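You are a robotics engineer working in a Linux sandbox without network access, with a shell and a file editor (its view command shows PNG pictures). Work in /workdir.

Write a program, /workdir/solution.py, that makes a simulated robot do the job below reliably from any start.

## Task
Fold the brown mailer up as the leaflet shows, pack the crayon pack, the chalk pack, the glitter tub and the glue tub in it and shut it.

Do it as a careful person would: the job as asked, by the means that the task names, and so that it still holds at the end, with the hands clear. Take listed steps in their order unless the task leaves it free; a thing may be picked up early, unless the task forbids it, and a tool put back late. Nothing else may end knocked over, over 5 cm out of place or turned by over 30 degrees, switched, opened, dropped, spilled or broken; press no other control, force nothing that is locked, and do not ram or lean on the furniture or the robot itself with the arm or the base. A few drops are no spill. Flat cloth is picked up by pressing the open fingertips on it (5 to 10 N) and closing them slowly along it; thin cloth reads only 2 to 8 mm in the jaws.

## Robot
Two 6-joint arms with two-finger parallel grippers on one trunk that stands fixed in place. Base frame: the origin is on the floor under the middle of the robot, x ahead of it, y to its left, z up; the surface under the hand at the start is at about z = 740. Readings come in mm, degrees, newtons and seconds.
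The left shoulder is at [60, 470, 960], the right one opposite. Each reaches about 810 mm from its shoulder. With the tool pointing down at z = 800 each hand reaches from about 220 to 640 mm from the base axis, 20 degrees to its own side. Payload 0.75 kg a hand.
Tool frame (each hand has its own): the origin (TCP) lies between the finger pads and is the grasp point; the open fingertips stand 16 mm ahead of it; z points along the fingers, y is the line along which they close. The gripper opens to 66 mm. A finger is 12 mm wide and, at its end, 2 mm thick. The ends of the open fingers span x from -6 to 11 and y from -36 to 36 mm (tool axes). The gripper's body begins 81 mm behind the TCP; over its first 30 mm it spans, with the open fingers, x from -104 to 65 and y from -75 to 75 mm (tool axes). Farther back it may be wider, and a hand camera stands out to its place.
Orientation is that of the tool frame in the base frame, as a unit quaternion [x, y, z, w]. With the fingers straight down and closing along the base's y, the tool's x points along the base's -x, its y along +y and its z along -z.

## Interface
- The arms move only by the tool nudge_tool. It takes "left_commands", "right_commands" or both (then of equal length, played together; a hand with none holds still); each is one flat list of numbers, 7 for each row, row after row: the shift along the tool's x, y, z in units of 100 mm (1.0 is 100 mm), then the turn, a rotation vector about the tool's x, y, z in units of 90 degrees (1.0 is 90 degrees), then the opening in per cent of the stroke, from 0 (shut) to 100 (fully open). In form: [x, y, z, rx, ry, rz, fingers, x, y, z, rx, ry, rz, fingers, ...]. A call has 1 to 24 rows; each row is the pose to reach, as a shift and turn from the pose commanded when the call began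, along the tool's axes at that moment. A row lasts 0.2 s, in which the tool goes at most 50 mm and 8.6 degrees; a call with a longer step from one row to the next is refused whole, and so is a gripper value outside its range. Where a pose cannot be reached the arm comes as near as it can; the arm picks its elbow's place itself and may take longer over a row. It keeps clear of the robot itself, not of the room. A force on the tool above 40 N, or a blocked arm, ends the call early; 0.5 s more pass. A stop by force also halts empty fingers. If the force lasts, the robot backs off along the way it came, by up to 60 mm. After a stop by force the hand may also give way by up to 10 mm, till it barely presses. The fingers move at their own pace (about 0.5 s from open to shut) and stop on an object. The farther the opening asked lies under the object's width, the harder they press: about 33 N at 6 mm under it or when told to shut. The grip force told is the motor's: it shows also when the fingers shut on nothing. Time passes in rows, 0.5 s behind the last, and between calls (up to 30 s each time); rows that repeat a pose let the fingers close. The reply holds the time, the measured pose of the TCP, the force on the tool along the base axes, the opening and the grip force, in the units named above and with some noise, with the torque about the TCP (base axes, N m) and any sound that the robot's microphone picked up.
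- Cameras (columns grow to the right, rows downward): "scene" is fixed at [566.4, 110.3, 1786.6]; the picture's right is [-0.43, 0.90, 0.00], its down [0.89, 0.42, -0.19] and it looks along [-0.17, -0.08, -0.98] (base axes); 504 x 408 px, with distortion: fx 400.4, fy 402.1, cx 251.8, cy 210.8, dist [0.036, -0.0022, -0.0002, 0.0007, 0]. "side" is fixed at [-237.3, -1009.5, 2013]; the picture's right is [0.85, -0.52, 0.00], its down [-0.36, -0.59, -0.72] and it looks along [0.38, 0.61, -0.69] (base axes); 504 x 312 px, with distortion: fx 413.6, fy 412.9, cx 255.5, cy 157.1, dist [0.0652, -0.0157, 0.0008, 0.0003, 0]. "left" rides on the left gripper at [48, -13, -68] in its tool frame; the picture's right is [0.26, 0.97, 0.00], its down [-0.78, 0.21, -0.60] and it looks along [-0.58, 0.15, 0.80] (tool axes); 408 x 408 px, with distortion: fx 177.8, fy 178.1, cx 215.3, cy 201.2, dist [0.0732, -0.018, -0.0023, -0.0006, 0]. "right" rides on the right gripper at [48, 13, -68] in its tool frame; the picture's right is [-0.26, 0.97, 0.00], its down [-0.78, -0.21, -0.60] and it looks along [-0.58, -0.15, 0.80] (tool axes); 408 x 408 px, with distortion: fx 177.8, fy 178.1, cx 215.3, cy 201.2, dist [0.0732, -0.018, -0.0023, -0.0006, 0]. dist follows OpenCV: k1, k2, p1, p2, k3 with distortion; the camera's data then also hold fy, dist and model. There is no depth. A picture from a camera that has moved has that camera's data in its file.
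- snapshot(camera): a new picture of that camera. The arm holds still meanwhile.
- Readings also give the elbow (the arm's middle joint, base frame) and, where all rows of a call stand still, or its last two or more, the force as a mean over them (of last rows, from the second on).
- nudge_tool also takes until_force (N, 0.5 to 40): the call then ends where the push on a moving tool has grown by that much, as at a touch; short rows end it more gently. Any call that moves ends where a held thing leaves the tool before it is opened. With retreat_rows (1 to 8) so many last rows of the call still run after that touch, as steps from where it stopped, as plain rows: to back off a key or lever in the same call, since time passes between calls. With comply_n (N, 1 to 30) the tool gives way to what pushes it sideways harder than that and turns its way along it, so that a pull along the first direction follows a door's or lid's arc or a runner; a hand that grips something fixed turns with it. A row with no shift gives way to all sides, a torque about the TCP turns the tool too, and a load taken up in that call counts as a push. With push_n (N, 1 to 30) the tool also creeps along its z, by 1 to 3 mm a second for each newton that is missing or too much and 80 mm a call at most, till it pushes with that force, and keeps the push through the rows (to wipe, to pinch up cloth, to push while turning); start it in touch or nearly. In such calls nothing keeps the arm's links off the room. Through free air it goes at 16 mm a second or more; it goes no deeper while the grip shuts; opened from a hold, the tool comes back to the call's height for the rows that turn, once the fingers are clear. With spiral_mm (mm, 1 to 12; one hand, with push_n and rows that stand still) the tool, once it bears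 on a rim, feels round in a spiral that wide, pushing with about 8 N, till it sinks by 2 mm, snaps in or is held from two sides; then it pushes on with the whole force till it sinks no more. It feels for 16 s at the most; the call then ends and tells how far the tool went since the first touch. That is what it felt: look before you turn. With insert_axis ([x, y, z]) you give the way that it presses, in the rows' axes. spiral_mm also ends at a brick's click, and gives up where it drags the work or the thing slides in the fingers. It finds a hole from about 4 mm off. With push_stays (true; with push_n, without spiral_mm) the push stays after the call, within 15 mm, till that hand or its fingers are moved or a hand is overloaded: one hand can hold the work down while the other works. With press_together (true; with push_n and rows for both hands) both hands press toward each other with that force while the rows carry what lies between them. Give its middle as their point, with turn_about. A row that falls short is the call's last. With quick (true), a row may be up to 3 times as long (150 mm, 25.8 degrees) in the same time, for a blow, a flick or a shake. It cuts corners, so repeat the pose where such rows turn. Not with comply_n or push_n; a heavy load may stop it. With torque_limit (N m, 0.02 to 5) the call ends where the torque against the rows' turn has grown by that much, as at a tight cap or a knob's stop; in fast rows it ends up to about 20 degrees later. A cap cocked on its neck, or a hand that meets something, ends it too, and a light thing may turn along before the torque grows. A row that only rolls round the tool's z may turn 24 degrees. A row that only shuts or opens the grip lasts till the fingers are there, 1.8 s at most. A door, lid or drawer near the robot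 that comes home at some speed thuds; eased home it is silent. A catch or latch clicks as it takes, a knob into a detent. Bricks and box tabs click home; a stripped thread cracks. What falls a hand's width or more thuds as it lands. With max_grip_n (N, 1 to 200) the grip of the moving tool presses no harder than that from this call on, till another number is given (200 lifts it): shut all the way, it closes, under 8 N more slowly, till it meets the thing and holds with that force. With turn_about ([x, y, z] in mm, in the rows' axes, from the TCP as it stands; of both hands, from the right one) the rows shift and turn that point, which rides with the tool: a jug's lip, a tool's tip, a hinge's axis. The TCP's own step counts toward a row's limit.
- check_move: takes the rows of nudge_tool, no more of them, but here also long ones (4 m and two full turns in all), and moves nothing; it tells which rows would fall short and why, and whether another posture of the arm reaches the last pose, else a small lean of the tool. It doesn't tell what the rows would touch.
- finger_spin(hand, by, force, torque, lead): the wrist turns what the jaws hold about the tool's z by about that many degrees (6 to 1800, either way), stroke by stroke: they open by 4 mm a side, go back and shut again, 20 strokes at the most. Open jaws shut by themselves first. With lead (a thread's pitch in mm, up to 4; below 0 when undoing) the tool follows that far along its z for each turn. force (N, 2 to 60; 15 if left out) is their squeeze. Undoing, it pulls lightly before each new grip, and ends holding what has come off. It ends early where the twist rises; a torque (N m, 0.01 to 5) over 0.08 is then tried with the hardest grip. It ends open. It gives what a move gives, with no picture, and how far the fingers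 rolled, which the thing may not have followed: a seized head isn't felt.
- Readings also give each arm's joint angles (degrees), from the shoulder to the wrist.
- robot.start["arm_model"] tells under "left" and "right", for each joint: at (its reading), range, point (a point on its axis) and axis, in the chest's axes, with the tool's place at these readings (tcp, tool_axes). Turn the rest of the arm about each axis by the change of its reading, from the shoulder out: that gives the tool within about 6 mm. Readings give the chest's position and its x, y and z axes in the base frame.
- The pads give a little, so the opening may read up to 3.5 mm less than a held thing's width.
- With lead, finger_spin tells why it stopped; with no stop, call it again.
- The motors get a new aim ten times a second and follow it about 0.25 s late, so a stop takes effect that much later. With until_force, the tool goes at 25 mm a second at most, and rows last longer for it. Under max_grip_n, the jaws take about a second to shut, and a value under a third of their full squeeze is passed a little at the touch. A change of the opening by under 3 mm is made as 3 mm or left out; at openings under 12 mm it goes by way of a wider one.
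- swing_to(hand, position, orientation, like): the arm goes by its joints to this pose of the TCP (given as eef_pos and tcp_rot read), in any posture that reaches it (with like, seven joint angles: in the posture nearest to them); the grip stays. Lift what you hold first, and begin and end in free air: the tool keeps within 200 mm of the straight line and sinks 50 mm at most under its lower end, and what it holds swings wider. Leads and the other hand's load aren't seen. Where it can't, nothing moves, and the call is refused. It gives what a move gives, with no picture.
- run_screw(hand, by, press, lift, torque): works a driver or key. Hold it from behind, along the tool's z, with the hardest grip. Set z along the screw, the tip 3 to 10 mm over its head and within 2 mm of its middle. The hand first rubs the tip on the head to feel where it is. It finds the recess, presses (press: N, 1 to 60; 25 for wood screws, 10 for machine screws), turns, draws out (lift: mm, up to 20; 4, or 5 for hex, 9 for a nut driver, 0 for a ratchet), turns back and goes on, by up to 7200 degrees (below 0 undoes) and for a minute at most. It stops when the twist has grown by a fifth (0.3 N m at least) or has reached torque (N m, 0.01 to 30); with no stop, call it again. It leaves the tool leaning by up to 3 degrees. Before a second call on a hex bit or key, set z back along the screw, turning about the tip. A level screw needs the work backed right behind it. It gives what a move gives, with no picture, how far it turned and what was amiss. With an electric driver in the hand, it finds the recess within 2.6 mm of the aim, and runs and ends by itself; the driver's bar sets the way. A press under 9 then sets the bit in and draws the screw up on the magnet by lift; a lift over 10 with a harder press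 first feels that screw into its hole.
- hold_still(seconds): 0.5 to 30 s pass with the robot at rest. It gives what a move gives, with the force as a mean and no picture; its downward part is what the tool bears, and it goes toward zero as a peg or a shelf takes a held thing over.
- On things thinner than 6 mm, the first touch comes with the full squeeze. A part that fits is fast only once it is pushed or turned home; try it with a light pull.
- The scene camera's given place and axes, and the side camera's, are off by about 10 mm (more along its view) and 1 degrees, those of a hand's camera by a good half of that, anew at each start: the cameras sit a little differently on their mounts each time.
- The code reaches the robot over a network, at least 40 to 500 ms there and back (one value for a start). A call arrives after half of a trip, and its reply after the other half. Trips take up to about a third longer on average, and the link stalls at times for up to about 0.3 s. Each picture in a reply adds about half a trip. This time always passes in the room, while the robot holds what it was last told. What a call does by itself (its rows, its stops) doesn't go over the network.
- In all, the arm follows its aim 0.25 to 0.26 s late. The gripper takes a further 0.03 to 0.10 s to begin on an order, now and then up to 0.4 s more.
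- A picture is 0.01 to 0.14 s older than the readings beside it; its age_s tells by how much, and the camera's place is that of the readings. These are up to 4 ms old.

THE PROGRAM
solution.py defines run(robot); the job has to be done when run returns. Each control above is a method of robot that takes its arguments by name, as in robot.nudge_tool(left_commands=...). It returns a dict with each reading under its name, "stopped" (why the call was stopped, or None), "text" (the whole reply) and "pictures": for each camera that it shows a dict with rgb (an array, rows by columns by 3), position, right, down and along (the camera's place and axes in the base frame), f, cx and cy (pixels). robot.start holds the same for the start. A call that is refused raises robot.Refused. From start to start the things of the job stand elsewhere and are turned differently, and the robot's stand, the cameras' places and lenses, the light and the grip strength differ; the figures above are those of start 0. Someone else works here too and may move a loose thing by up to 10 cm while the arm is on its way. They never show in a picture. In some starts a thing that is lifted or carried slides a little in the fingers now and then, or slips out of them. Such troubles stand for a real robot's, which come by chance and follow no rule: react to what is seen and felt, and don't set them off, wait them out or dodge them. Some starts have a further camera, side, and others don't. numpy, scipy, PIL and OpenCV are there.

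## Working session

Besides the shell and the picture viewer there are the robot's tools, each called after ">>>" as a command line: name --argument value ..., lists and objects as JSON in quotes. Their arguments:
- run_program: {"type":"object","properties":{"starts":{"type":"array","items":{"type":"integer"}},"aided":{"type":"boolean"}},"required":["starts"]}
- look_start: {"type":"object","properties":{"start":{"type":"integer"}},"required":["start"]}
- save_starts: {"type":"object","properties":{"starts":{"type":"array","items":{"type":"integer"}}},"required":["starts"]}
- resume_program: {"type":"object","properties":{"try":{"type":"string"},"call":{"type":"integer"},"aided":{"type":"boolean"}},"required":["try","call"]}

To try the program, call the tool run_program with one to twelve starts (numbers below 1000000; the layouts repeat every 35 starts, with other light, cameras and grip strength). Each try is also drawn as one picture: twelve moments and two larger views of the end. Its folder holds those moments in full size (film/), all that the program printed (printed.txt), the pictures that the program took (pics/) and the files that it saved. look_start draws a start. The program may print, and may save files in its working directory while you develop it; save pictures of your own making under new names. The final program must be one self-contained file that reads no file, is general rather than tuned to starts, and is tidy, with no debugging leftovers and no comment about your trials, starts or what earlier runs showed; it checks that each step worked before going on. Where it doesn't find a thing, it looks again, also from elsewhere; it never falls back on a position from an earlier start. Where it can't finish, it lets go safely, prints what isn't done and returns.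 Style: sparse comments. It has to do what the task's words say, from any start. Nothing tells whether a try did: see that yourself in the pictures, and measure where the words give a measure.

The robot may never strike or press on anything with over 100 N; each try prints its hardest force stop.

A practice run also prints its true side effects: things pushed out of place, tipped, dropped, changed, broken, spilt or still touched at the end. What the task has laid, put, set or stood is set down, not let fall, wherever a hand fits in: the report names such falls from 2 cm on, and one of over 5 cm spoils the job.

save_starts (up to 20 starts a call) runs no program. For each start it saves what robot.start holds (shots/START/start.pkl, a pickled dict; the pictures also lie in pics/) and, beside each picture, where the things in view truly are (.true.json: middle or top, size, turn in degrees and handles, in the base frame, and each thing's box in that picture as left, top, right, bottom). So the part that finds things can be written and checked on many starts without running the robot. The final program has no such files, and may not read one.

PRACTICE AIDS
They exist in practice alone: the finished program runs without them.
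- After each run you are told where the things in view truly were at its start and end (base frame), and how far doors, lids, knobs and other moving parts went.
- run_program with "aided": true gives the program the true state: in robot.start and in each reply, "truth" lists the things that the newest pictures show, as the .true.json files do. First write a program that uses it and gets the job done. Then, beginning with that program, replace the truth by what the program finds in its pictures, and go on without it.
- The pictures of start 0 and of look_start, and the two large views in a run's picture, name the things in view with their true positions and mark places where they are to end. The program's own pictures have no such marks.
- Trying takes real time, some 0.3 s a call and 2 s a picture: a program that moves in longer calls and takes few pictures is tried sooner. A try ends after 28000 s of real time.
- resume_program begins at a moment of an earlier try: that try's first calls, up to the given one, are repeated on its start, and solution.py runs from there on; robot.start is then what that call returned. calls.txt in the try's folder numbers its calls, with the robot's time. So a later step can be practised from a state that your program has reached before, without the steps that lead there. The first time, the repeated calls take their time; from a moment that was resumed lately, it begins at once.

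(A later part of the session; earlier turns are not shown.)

```bash
cd /workdir && ls && wc -l src/*.py exp.py
```

```text
dq.py
exp.py
lay.py
lay2.py
lib0.py
mk.sh
mont.py
old
pics
rect.py
runs
shots
solution.py
src
start0
t2.py
tmp
view.py
  299 src/core.py
   99 src/dev.py
  342 src/see.py
   75 src/task.py
  102 exp.py
  917 total
```

```bash
cd /workdir && cat src/core.py
```

```text
"""Fold a roll-end mailer, pack four things from the tray into it and shut it.

Lengths are in mm and angles in degrees. The mailer's frame has u to its right,
v from its front wall toward the lid and w up.
"""
import cv2
import numpy as np
from scipy.ndimage import map_coordinates
from scipy.spatial.transform import Rotation

TABLE = 740.0
UP = np.array([0.0, 0.0, 1.0])
DOWN = np.diag([-1.0, 1.0, -1.0])
UPPER_ARM, FOREARM, HAND = 305.9, 300.0, 199.7
JOINT_LOW = np.array([-170, -100, 8, -170, 6, -171])
JOINT_HIGH = np.array([170, 68.5, 174, 170, 124, 171])
FRICTION_LAG = np.array([0.1, 0.62, 0.4, 0.1, 0.1, 0.1])


class Failed(Exception):
    pass


# ---------------------------------------------------------------- geometry

def unit(v):
    v = np.asarray(v, float)
    return v / np.linalg.norm(v)


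def sin(a):
    return np.sin(np.radians(a))


def cos(a):
    return np.cos(np.radians(a))


def heading(v):
    return np.degrees(np.arctan2(v[1], v[0]))


def wrap(a, period=360):
    return (a + period / 2) % period - period / 2


def spin(vector):
    return cv2.Rodrigues(np.radians(np.asarray(vector, float)))[0]


def rot(axis, angle):
    return spin(unit(axis) * angle)


def turn_between(a, b):
    return Rotation.from_matrix(b @ a.T).as_rotvec(degrees=True)


def tool_axes(along, closing):
    z = unit(along)
    x = unit(np.cross(closing, z))
    return np.column_stack([x, np.cross(z, x), z])


def fingertip(side=0, width=0.0):
    """The end of one finger's pad (side +-1), or the point between both, in the tool frame."""
    return np.array([4.3, side * width / 2, 16.0])


def put(local, point, axes):
    """The tool pose that brings a point of the tool frame to a point of the room."""
    return np.asarray(point, float) - axes @ local, axes


# ---------------------------------------------------------------- arms

class Arm:
    """One arm. Poses are true ones: the calibration and the joints' lag are allowed for here."""

    def __init__(self, name, reply):
        self.name = name
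        self.sign = -1 if name == "left" else 1
        self.shoulder = np.array([60.0, -470.0 * self.sign, 960.0])
        self.cal = np.zeros(12)
        self.mount = np.zeros(6)
        self.lag = np.column_stack([FRICTION_LAG, np.zeros(6)])
        self.lag_cov = np.array([np.diag([0.25 * b, 0.3]) ** 2 for b in FRICTION_LAG])
        self.drag = np.zeros(6)
        self.opening = 100.0
        self.read(reply)
        self.restart()

    def read(self, reply):
        get = lambda key: np.array(reply[f"{self.name}_{key}"], float)
        self.q = get("joint angles")[[0, 1, 3, 4, 5, 6]]
        self.reading = get("eef_pos"), Rotation.from_quat(get("tcp_rot")).as_matrix()
        self.force = get("wrist_force")
        self.width = float(get("grip_width"))
        self.squeeze = float(get("grip_force"))

    def restart(self):
        self.sent, self.aim = self.reading, self.pose
        self.drag[:] = 0
        self.lag[:, 1] = 0
        self.lag_cov[:, 1, 1] += 0.25

    @property
    def pose(self):
        return self.correct(self.q, *self.reading, self.cal)

    def tip(self, side=0):
        p, axes = self.pose
        return p + axes @ fingertip(side, self.width)

    def forward(self, q):
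        out = np.array([cos(q[0]), self.sign * sin(q[0]), 0])
        upper = out * sin(q[1] + 11.3) + UP * cos(q[1] + 11.3)
        fore = out * sin(q[1] + q[2]) + UP * cos(q[1] + q[2])
        pitch = spin(self.sign * fore * q[3]) @ [-out[1], out[0], 0]
        z = spin(pitch * q[4]) @ fore
        y = spin(self.sign * z * q[5]) @ pitch
        return self.shoulder + UPPER_ARM * upper + FOREARM * fore + HAND * z, tool_axes(z, y)

    def inverse(self, p, axes):
        z = axes[:, 2]
        d = p - HAND * z - self.shoulder
        span = np.linalg.norm(d)
        if not 60 < span < 603:
            return None
        corner = lambda a, b: np.degrees(np.arccos((a * a + span * span - b * b) / (2 * a * span)))
        swept = lambda a, b, about: np.degrees(np.arctan2(np.cross(a, b) @ about, a @ b))
        out = unit([d[0], d[1], 0])
        slope = np.degrees(np.arccos(d[2] / span))
        upper, lower = slope - corner(UPPER_ARM, FOREARM) - 11.3, slope + corner(FOREARM, UPPER_ARM)
        fore = out * sin(lower) + UP * cos(lower)
        pitch = unit(np.cross(fore, z))
        return np.array([self.sign * heading(d), upper, lower - upper,
                         swept(np.cross(UP, out), pitch, self.sign * fore), swept(fore, z, pitch),
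                         swept(pitch, axes[:, 1], self.sign * z)])

    def correct(self, q, p, axes, cal):
        """Where a frame on the hand truly is, given where the motors read it."""
        (p0, a0), (p1, a1), base = self.forward(q), self.forward(q + cal[:6]), spin(cal[9:])
        change = a1 @ a0.T
        return self.shoulder + cal[6:9] + base @ (p1 + change @ (p - p0) - self.shoulder), base @ change @ axes

    def solve(self, p, axes, margin=0):
        base = spin(-self.cal[9:])
        q = self.inverse(self.shoulder + base @ (p - self.shoulder - self.cal[6:9]), base @ axes)
        if q is None:
            return None
        q -= self.cal[:6]
        return q if np.all((q > JOINT_LOW + margin) & (q < JOINT_HIGH - margin)) else None

    def commands(self, rows):
        """The poses to command, each led by the joints' friction lag, so that the hand follows the rows."""
        last, drag, out = self.solve(*self.aim, margin=-5), self.drag, []
        for p, axes, opening in rows:
            q = self.solve(p, axes, margin=-1.5)
            if q is None:
                raise Failed(f"the {self.name} hand cannot reach {np.round(p)}")
            if last is not None:
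                drag = np.clip(drag + (q - last) / 0.15, -1, 1)
            last = q
            out.append((*self.forward(q + self.lag[:, 0] * drag - self.lag[:, 1]), opening, drag))
        return out

    def learn_lag(self, travel):
        sent, reached = self.inverse(*self.sent), self.inverse(*self.reading)
        if sent is None or reached is None or np.abs(reached - sent).max() > 3:
            return
        for j, error in enumerate(reached - sent):
            cov, h = self.lag_cov[j], np.array([-self.drag[j], 1.0])
            cov[1, 1] += (0.05 + min(0.3, 0.0015 * travel)) ** 2
            gain = cov @ h / (h @ cov @ h + 0.1 ** 2)
            self.lag[j] += gain * (error - h @ self.lag[j])
            cov -= np.outer(gain, h @ cov)

    def polar(self, p, axes):
        d = p - HAND * axes[:, 2] - self.shoulder
        local = rot(UP, -heading(d)) @ axes
        across = np.cross(-UP, local[:, 2])
        size = max(np.linalg.norm(across), 1e-9)
        lean = across / size * np.degrees(np.arctan2(size, -local[2, 2]))
        twist = heading((spin(-lean) @ local @ DOWN)[:, 0])
        return np.array([heading(d), np.hypot(d[0], d[1]), p[2], lean[0], lean[1], twist])

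    def unpolar(self, c):
        axes = rot(UP, c[0]) @ spin([c[3], c[4], 0]) @ rot(UP, c[5]) @ DOWN
        rise, radius = c[2] - HAND * axes[2, 2] - self.shoulder[2], c[1]
        while True:
            p = self.shoulder + rot(UP, c[0]) @ [radius, 0, rise] + HAND * axes[:, 2]
            if radius < c[1] - 60 or self.solve(p, axes) is not None:
                return p, axes
            radius -= 3

    def route(self, goal, height=0, opening=None):
        """Waypoints up to a height, round the shoulder and down to the goal."""
        start, end = self.polar(*self.aim), self.polar(*goal)
        above = [np.r_[c[:2], max(c[2], height), c[3:]] for c in (start, end)]
        way = []
        for a, b in ((start, above[0]), above, (above[1], end)):
            shift = np.linalg.norm(self.unpolar(b)[0] - self.unpolar(a)[0])
            swing = abs(b[0] + b[5] - a[0] - a[5]) + np.linalg.norm(b[3:5] - a[3:5])
            n = int(np.ceil(max(shift / 36, swing / 7) - 0.01))
            way += [(*self.unpolar(a + (b - a) * i / n), opening) for i in range(1, n + 1)]
        return way[:-1] + [(*goal, opening)]


def subdivide(start, way, step, turn):
    p, axes, opening = start
    rows = []
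    for p1, axes1, *grip in way:
        opening = grip[0] if grip and grip[0] is not None else opening
        swing = turn_between(axes, axes1)
        n = max(1, int(np.ceil(max(np.linalg.norm(p1 - p) / step, np.linalg.norm(swing) / turn))))
        rows += [(p + (p1 - p) * i / n, spin(swing * i / n) @ axes, opening) for i in range(1, n + 1)]
        p, axes = p1, axes1
    return rows


class Rig:
    def __init__(self, robot):
        self.robot = robot
        self.left, self.right = Arm("left", robot.start), Arm("right", robot.start)
        self.arms = self.left, self.right

    def nudge(self, **arguments):
        reply = self.robot.nudge_tool(**arguments)
        for arm in self.arms:
            arm.read(reply)
        return reply

    def anchor(self, arm):
        """Nudges are relative to the last command: make that a known pose again. Needs free air."""
        p, axes = arm.sent
        q = arm.q
        reply = self.robot.swing_to(hand=arm.name, position=p.tolist(), like=[*q[:2], 0.0, *q[2:]],
                                    orientation=Rotation.from_matrix(axes).as_quat().tolist())
        arm.read(reply)

    def snapshot(self, camera):
        return self.robot.snapshot(camera=camera)["pictures"][camera]

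    def move(self, ways, step=42, turn=8, hold=1, free=False, **options):
        """Play waypoints (position, axes[, opening]) for one arm or both. Returns False on a force stop."""
        rows = {arm: subdivide((*arm.aim, arm.opening), way, step, turn) for arm, way in ways.items()}
        orders = {arm: self.within_limits(arm, rows[arm]) for arm in rows}
        count = max(map(len, orders.values())) + hold
        for order in orders.values():
            order += order[-1:] * (count - len(order))
        origin = {arm: arm.aim[0] for arm in rows}
        size = int(np.ceil(count / np.ceil(count / 24)))
        for first in range(0, count, size):
            batch = {arm: order[first:first + size] for arm, order in orders.items()}
            reply = self.nudge(**{f"{arm.name}_commands": self.encode(arm, batch[arm]) for arm in batch}, **options)
            for arm, order in batch.items():
                arm.sent, arm.opening, arm.drag, arm.aim = order[-1][:2], *order[-1][2:]
            if reply["stopped"] or "approached as far as" in reply["text"]:
                for arm in batch:
                    arm.restart()
                return False
        if free:
            for arm in rows:
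                arm.learn_lag(np.linalg.norm(arm.aim[0] - origin[arm]))
        return True

    @staticmethod
    def within_limits(arm, rows):
        last, out = (*arm.sent, arm.opening), []
        for row, (p, axes, opening, drag) in zip(rows, arm.commands(rows)):
            out += [(*piece, drag, row[:2]) for piece in subdivide(last, [(p, axes, opening)], 49, 8.5)]
            last = p, axes, opening
        return out

    @staticmethod
    def encode(arm, order):
        p0, axes0 = arm.sent
        return [float(x) for p, axes, opening, *_ in order
                for x in (*axes0.T @ (p - p0) / 100, *axes0.T @ turn_between(axes0, axes) / 90, opening)]

    def travel(self, goals, height=0, opening=None):
        ways = {arm: arm.route(goal, height, opening) for arm, goal in goals.items()}
        if not self.move(ways, hold=3, free=True):
            raise Failed("a hand was stopped on its way")

    def settle(self, arm, tolerance=0.8, tries=3):
        goal = arm.aim
        for _ in range(tries):
            if np.linalg.norm(arm.pose[0] - goal[0]) < tolerance:
                break
            arm.aim = arm.pose
            self.move({arm: [goal]}, hold=2, free=True)

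    def shift(self, arm, by, opening=None, **options):
        return self.move({arm: [(arm.aim[0] + by, arm.aim[1], opening)]}, **options)

    def grip(self, arm, opening, rows=4, **options):
        return self.move({arm: [(*arm.aim, opening)]}, hold=rows, **options)
```

```bash
cd /workdir && cat src/see.py
```

```text
# ---------------------------------------------------------------- the mailer's shape

def mirrored(half):
    return half + [(-u, v) for u, v in half[::-1]]


def cut_panels():
    """name: (parent, a point on the crease, the flat panel's way out from it, convex outline)"""
    tuck = [(86.3, 244.3), (86.3, 279), (81, 292.5), (67, 298.7)]
    panels = {
        "floor": (None, (0, 0), (0, 1), mirrored([(103.3, -62.5), (103.3, 62.5)])),
        "front": ("floor", (0, -61.5), (0, -1), mirrored([(100, -124), (100, -61.5)])),
        "back": ("floor", (0, 61.5), (0, 1), mirrored([(100, 61.5), (100, 124.6)])),
        "lid": ("back", (0, 124.6), (0, 1), mirrored([(92, 124.6), (92, 244.3)])),
        "tuck": ("lid", (0, 244.3), (0, 1), mirrored(tuck)),
    }
    ear = [(100, 65), (155.5, 65), (155.5, 106), (131, 119.7), (100, 122)]
    wing = [(92, 126.5), (103, 130), (115, 136.5), (133, 158), (144.3, 178), (144.3, 217.3), (92, 235.3)]
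    for s in (1, -1):
        for name, parent, u, outline in (
                ("outer", "floor", 103.3, [(103.3, -62.7), (166.3, -62.7), (166.3, 62.7), (103.3, 62.7)]),
                ("top", ("outer", s), 166.3, [(166.3, -58.5), (173.1, -58.4), (173.1, 58.4), (166.3, 58.5)]),
                ("inner", ("top", s), 173.1, [(173.1, -58.4), (232.3, -55.8), (232.3, 55.8), (173.1, 58.4)]),
                ("front ear", "front", 100, [(a, -b) for a, b in ear[::-1]]),
                ("back ear", "back", 100, ear),
                ("wing", "lid", 92, wing)):
            panels[name, s] = parent, (s * u, 0), (s, 0), [(s * a, b) for a, b in outline[::s]]
    return panels


PANELS = cut_panels()
NAMES = list(PANELS)
HALF_THICK = 1.5


def panel_sides(outline):
    a = np.array(outline, float)
    along = np.roll(a, -1, 0) - a
    length = np.linalg.norm(along, axis=1)
    along /= length[:, None]
    return a, along, np.column_stack([along[:, 1], -along[:, 0]]), length


SIDES = [panel_sides(PANELS[name][3]) for name in NAMES]


def edge_samples(spacing=6):
    """Rows of panel, u, v, outward u, outward v, and whether the edge is a slot's."""
    rows = []
    for index, (name, sides) in enumerate(zip(NAMES, SIDES)):
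        for corner, along, out, length in zip(*sides):
            n = int((length - 3) / spacing)
            for t in (np.arange(n) + 0.5) / max(n, 1) * (length - 3) + 1.5:
                u, v = corner + along * t
                notch = name == "front" and abs(u) < 13 and v < -120
                tab = abs(u) > 232 and 20 < abs(v) < 46
                if not notch and not tab:
                    rows.append((index, u, v, *out, 0))
    rows += [(0, s * u, t * v, s * d, 0, 1) for s in (1, -1) for t in (1, -1)
             for u, d in ((92.7, 1), (97.3, -1)) for v in (24, 30, 36, 42)]
    return np.array(rows)


SAMPLES = edge_samples()


class Mailer:
    def __init__(self, x, y, yaw, angles=None):
        self.x, self.y, self.yaw = x, y, yaw
        self.angles = dict(angles or dict.fromkeys(NAMES, 0.0))
        self.axes = rot(UP, yaw)
        self.u, self.v = self.axes[:, 0], self.axes[:, 1]

    def __call__(self, u, v, w=0.0):
        return np.array([self.x, self.y, TABLE]) + self.axes @ [u, v, w]

    def local(self, point):
        return (np.asarray(point) - self(0, 0)) @ self.axes

    def changed(self, delta, hinges=()):
        angles = dict(self.angles)
        for name, change in zip(hinges, delta[3:]):
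            angles[name] += change
        return Mailer(self.x + delta[0], self.y + delta[1], self.yaw + delta[2], angles)

    def frames(self):
        """For each panel, the turn and shift from the flat blank's (u, v, 0) to the room."""
        out = {None: (self.axes, self(0, 0, HALF_THICK))}
        for name, (parent, (u, v), (du, dv), _) in PANELS.items():
            axes, origin = out[parent]
            fold, pivot = spin(np.array([dv, -du, 0]) * self.angles[name]), np.array([u, v, 0.0])
            out[name] = axes @ fold, origin + axes @ (pivot - fold @ pivot)
        return np.array([out[n][0] for n in NAMES]), np.array([out[n][1] for n in NAMES])

    def point(self, name, u, v, w=0.0):
        axes, origins = self.frames()
        return origins[NAMES.index(name)] + axes[NAMES.index(name)] @ [u, v, w]

    def hits(self, eye, points):
        """How far along each ray (1 at its point) each panel is met; inf where it is missed."""
        out = []
        for axes, origin, (corner, _, normal, _) in zip(*self.frames(), SIDES):
            start, ray = (eye - origin) @ axes, (points - eye) @ axes
            t = -start[2] / np.where(np.abs(ray[:, 2]) < 1e-6, 1e-6, ray[:, 2])
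            spot = start[:2] + t[:, None] * ray[:, :2]
            inside = (spot @ normal.T - (corner * normal).sum(1) < 0.5).all(1)
            out.append(np.where(inside & (t > 0), t, np.inf))
        return np.array(out).T


# ---------------------------------------------------------------- pictures

def sample(image, pixels):
    return map_coordinates(image, [pixels[..., 1], pixels[..., 0]], order=1, mode="nearest")


def dot(a, b):
    return (a * b).sum(-1)


class View:
    def __init__(self, picture, arm=None):
        self.picture, self.arm, self.rgb = picture, arm, picture["rgb"]
        self.given = np.array(picture["position"]), np.column_stack([picture[k] for k in ("right", "down", "along")])
        if arm:
            self.q, self.tool = arm.q.copy(), arm.reading
        smooth = cv2.GaussianBlur(self.rgb.astype(np.float32), (0, 0), 0.7)
        self.warmth = np.log((smooth[..., 0] + 8) / (smooth[..., 2] + 8))
        self.light = smooth.mean(2)
        self.pose = self.given

    def placed(self, mount, cal=None):
        """The camera's true pose, for an error of its mount and a calibration of its arm."""
        p, axes = self.given
        if not self.arm:
            return p + mount[:3], spin(mount[3:]) @ axes
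        tool = self.tool[1]
        return self.arm.correct(self.q, p + tool @ mount[:3], spin(tool @ mount[3:]) @ axes, cal)

    def project(self, points, pose=None):
        p, axes = pose or self.pose
        local = (points - p) @ axes
        depth = np.maximum(local[..., 2], 1e-3)
        x, y = np.clip(local[..., 0] / depth, -2, 2), np.clip(local[..., 1] / depth, -2, 2)
        c = self.picture
        k1, k2, p1, p2 = c.get("dist", np.zeros(4))[:4]
        r2 = np.minimum(x * x + y * y, 3.5)
        k = 1 + k1 * r2 + k2 * r2 * r2
        return np.stack([c["f"] * (x * k + 2 * p1 * x * y + p2 * (r2 + 2 * x * x)) + c["cx"],
                         c.get("fy", c["f"]) * (y * k + 2 * p2 * x * y + p1 * (r2 + 2 * y * y)) + c["cy"]], -1)

    def holds(self, pixels, border=3):
        return ((pixels > border) & (pixels < np.array(self.rgb.shape[1::-1]) - 1 - border)).all(-1)

    def from_above(self, image, corner, size, scale, height):
        """An image resampled on a level plane; rows run along x and columns along y."""
        x, y = np.meshgrid(*(c + scale * np.arange(n) for c, n in zip(corner, size)), indexing="ij")
        pixels = self.project(np.stack([x, y, np.full_like(x, height)], -1)).astype(np.float32)
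        return cv2.remap(image, pixels[..., 0], pixels[..., 1], cv2.INTER_LINEAR)

    def card_or_table(self):
        """+1 for card, -1 for the bare table and 0 for anything dark."""
        bright = self.light > 0.38 * np.percentile(self.light, 90)
        counts, edges = np.histogram(self.warmth[bright], 24, (-0.35, 0.25))
        table = edges[np.convolve(counts, [1, 2, 1], "same").argmax()]
        return (np.clip((self.warmth - table - 0.27) / 0.12, -1, 1) * bright).astype(np.float32)


def peaks(strength, offsets, floor):
    """For each row, the place of the highest peak to a fraction of a step, and whether it counts."""
    rows, best = np.arange(len(strength)), strength.argmax(1)
    top = strength[rows, best]
    near = (best[:, None] + np.arange(-3, 4)).clip(0, len(offsets) - 1)
    weight = np.maximum(strength[rows[:, None], near] - 0.5 * top[:, None], 0) + 1e-9
    return dot(weight, offsets[near]) / weight.sum(1), (top > floor) & (best > 0) & (best < len(offsets) - 1)


def image_normals(view, pose, points, tangents):
    pixels = view.project(points, pose)
    along = view.project(points + 0.2 * tangents, pose) - pixels
    return pixels, along[:, ::-1] * [-1, 1] / (np.linalg.norm(along, axis=1, keepdims=True) + 1e-9)


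class Outline:
    """The card's edges against the table or the room, as found near where a view should show them."""

    def __init__(self, view, mailer, reach):
        eye = view.pose[0]
        index = SAMPLES[:, 0].astype(int)
        axes, origins = (a[index] for a in mailer.frames())
        local = np.column_stack([SAMPLES[:, 1:3], np.zeros(len(index))])
        middle = origins + np.einsum("nij,nj->ni", axes, local)
        out, face = np.einsum("nij,nj->ni", axes[:, :, :2], SAMPLES[:, 3:5]), axes[:, :, 2]
        tangent, distance = np.cross(face, out), np.linalg.norm(middle - eye, axis=1)
        across = np.cross(tangent, middle - eye)
        across *= (np.sign(dot(across, out)) / np.linalg.norm(across, axis=1))[:, None]
        local[:, 2] = np.where(dot(across, face) > 0, 1, -1) * np.where(dot(face, eye - middle) * dot(across, face) > 0, 1.5, 0.8)
        points = middle + face * local[:, 2:]
        pixels, normals = image_normals(view, view.pose, points, tangent)
        normals *= np.sign(dot(normals, view.project(points + across) - pixels))[:, None]
        beside = mailer.hits(eye, points + across * (0.8 + 2.5 * distance / view.picture["f"])[:, None])
        slot = SAMPLES[:, 5] > 0
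        beside[slot, 0] = np.inf
        self.expected = (np.isinf(beside).all(1) & view.holds(pixels) & (dot(across, out) > 0.12)
                         & ~(slot & (distance > 2 * view.picture["f"])))
        offsets = np.arange(-reach - 3, reach + 3.1, 0.5)
        line = pixels[self.expected, None] + normals[self.expected, None] * offsets[:, None]
        warmth, light = sample(view.warmth, line), sample(view.light, line)
        clear = (light[:, 12:] > np.maximum(0.7 * light[:, :-12], 40)) & (warmth[:, :-12] - warmth[:, 12:] > 0.16)
        strength = (warmth[:, 4:-8] - warmth[:, 8:-4]) * cv2.dilate(clear.astype(np.uint8), np.ones((1, 5)))
        found, good = peaks(strength * (1 - 0.3 * (offsets[6:-6] / reach) ** 2), offsets[6:-6], 0.08)
        keep = np.flatnonzero(self.expected)[good]
        self.view, self.index, self.local, self.normals = view, index[keep], local[keep], normals[keep]
        self.pixels = pixels[keep] + self.normals * found[good, None]

    def misfit(self, frames, pose):
        points = frames[1][self.index] + np.einsum("nij,nj->ni", frames[0][self.index], self.local)
        return dot(self.view.project(points, pose) - self.pixels, self.normals)


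def adjust(misfit, x, spread, scale, rounds=3, noise=0.7):
    """Robust least squares with a prior about zero. Returns the parameters and their deviations."""
    for _ in range(rounds):
        error = misfit(x)
        slope = np.column_stack([(misfit(x + 0.02 * e) - error) / 0.02 for e in np.eye(len(x))])
        weight = 1 / (1 + (error / scale) ** 2) / noise ** 2
        normal = slope.T @ (slope * weight[:, None]) + np.diag(spread ** -2.0)
        x = x - np.linalg.solve(normal, slope.T @ (weight * error) + x / spread ** 2)
    return x, np.sqrt(np.diag(np.linalg.inv(normal)))


def match_blank(view, yaws, middle, reach, scale=4.0):
    """The flat blank's best place in a view, and the share of its pattern that agrees."""
    half = 100
    steps = half + int(reach / scale)
    corner = np.array(middle[:2]) - steps * scale
    seen = view.from_above(view.card_or_table(), corner, (2 * steps + 1,) * 2, scale, TABLE + 3)
    best = -1, None
    for yaw in yaws:
        shape = np.zeros((2 * half + 1,) * 2, np.uint8)
        for corners, *_ in SIDES:
            spots = corners @ rot(UP, yaw)[:2, :2].T / scale + half
            cv2.fillConvexPoly(shape, np.round(spots[:, ::-1] * 16).astype(np.int32), 1, shift=4)
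        ring = np.ones((11, 11))
        pattern = cv2.erode(shape, ring) * -0.6 + 2.0 * shape - cv2.dilate(shape, ring)
        score = cv2.matchTemplate(seen, pattern.astype(np.float32), cv2.TM_CCORR) / np.abs(pattern).sum()
        i, j = np.unravel_index(score.argmax(), score.shape)
        if score[i, j] > best[0]:
            best = score[i, j], Mailer(*(corner + scale * (np.array([i, j]) + half)), yaw)
    return best[::-1]


def finger_edges(width):
    """Points and directions along the fingers' outlines, in the tool frame."""
    points, tangents = [], []
    for a, b, n in (((16.5, 17.9, -20), (9.7, 3.2, 13.8), 14), ((7.5, 0.05, 16.3), (1, 0.05, 15.8), 5),
                    ((-1.66, 0.34, 12.95), (-23, 6.3, -45), 16)):
        points.append(np.linspace(a, b, n) + [0, width / 2, 0])
        tangents.append(np.tile(unit(np.subtract(b, a)), (n, 1)))
    points, tangents = np.vstack(points), np.vstack(tangents)
    return np.vstack([points, points * [1, -1, 1]]), np.vstack([tangents, tangents * [-1, 1, -1]])


def find_mount(views, width):
    """How a hand camera sits on its gripper, from the open fingers in its pictures."""
    view, light = views[0], np.mean([v.light for v in views], 0)
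    (p, axes), (eye, look) = view.tool, view.given
    pose = lambda m: (axes.T @ (eye - p) + m[:3], spin(m[3:]) @ axes.T @ look)
    points, tangents = finger_edges(width)
    normals = image_normals(view, pose(np.zeros(6)), points, tangents)[1]
    shifts = np.stack(np.meshgrid(*[np.arange(-20, 20.1, 2)] * 3), -1).reshape(-1, 1, 3)
    pixels = view.project(points - shifts, pose(np.zeros(6)))
    contrast = np.clip(sample(light, pixels + 3 * normals) - sample(light, pixels - 3 * normals), -50, 50)
    inside = view.holds(pixels)
    mount = np.r_[shifts[(dot(contrast, inside) / (inside.sum(1) + 15)).argmax(), 0], 0, 0, 0]
    for reach in (10, 6, 3):
        pixels, normals = image_normals(view, pose(mount), points, tangents)
        offsets = np.arange(-reach - 1, reach + 1.1, 0.5)
        profile = sample(light, pixels[:, None] + normals[:, None] * offsets[:, None])
        found, good = peaks(profile[:, 4:] - profile[:, :-4], offsets[2:-2], 12)
        good &= view.holds(pixels)
        misfit = lambda m: (dot(view.project(points, pose(m)) - pixels, normals) - found)[good]
        mount = adjust(misfit, mount, np.array([7, 7, 7, 0.5, 0.5, 0.5]), reach / 4, noise=0.4)[0]
    if (np.abs(misfit(mount)) < 1).sum() < 35:
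        raise Failed("a hand camera does not show its fingers")
    return mount


ARM_SPREAD = np.array([1, 1, 1, 2.5, 2.5, 3.5, 4, 4, 2, 0.4, 0.4, 0.1])
SCENE_SPREAD = np.array([10, 10, 15, 1, 1, 1.0])


def calibrate(arms, scene, views, blank):
    """Fit both arms' errors, the scene camera's and the blank's place to pictures of the flat blank."""
    for arm in arms:
        arm.mount = find_mount([v for v in views if v.arm is arm], arm.width)
    mounts = {arm: arm.mount for arm in arms}
    spread = np.r_[40, 40, 5, SCENE_SPREAD, np.tile(np.r_[ARM_SPREAD, 0.3, 0.3, 0.3, 0.3, 0.3, 0.3], 2)]
    part = {arm: slice(9 + 18 * i, 27 + 18 * i) for i, arm in enumerate(arms)}

    def placed(view, x):
        if not view.arm:
            return view.placed(x[3:9])
        return view.placed(mounts[view.arm] + x[part[view.arm]][12:], x[part[view.arm]][:12])

    def misfit(x):
        frames = blank.changed(x).frames()
        return np.concatenate([o.misfit(frames, placed(o.view, x)) for o in outlines])

    x, outlines = np.zeros(len(spread)), []
    for view in [scene] + views:
        view.pose = placed(view, x)
        outlines.append(lock_on(view, blank.changed(x)))
        x = adjust(misfit, x, spread, 6 if len(outlines) < 7 else 3, rounds=2)[0]
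    for reach in (5, 3):
        for view in [scene] + views:
            view.pose = placed(view, x)
        outlines = [Outline(view, blank.changed(x), reach) for view in [scene] + views]
        x = adjust(misfit, x, spread, 0.7)[0]
    frames = blank.changed(x).frames()
    for arm in arms:
        agree = [(np.abs(o.misfit(frames, placed(o.view, x))) < 1).sum() for o in outlines if o.view.arm is arm]
        if sum(n > 40 for n in agree) < 3:
            raise Failed(f"the {arm.name} hand's pictures do not agree on the blank")
        arm.cal, arm.mount = x[part[arm]][:12], mounts[arm] + x[part[arm]][12:]
    return x[3:9], blank.changed(x)


def lock_on(view, blank):
    """The flat blank's edges in a view whose pose is only roughly known."""
    found = match_blank(view, blank.yaw + np.arange(-9, 10, 3), blank(0, 0), 60)[0]
    back = blank.axes @ found.axes.T
    p, axes = blank(0, 0) + back @ (view.pose[0] - found(0, 0)), back @ view.pose[1]
    pose = lambda m: (p + m[:3], spin(m[3:]) @ axes)
    m, frames = np.zeros(6), blank.frames()
    for reach in (10, 7, 5, 3):
        view.pose = pose(m)
        outline = Outline(view, blank, reach)
        m = adjust(lambda m: outline.misfit(frames, pose(m)), m, np.array([10, 10, 10, 2.5, 2.5, 2.5]), reach / 4)[0]
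    return outline
```

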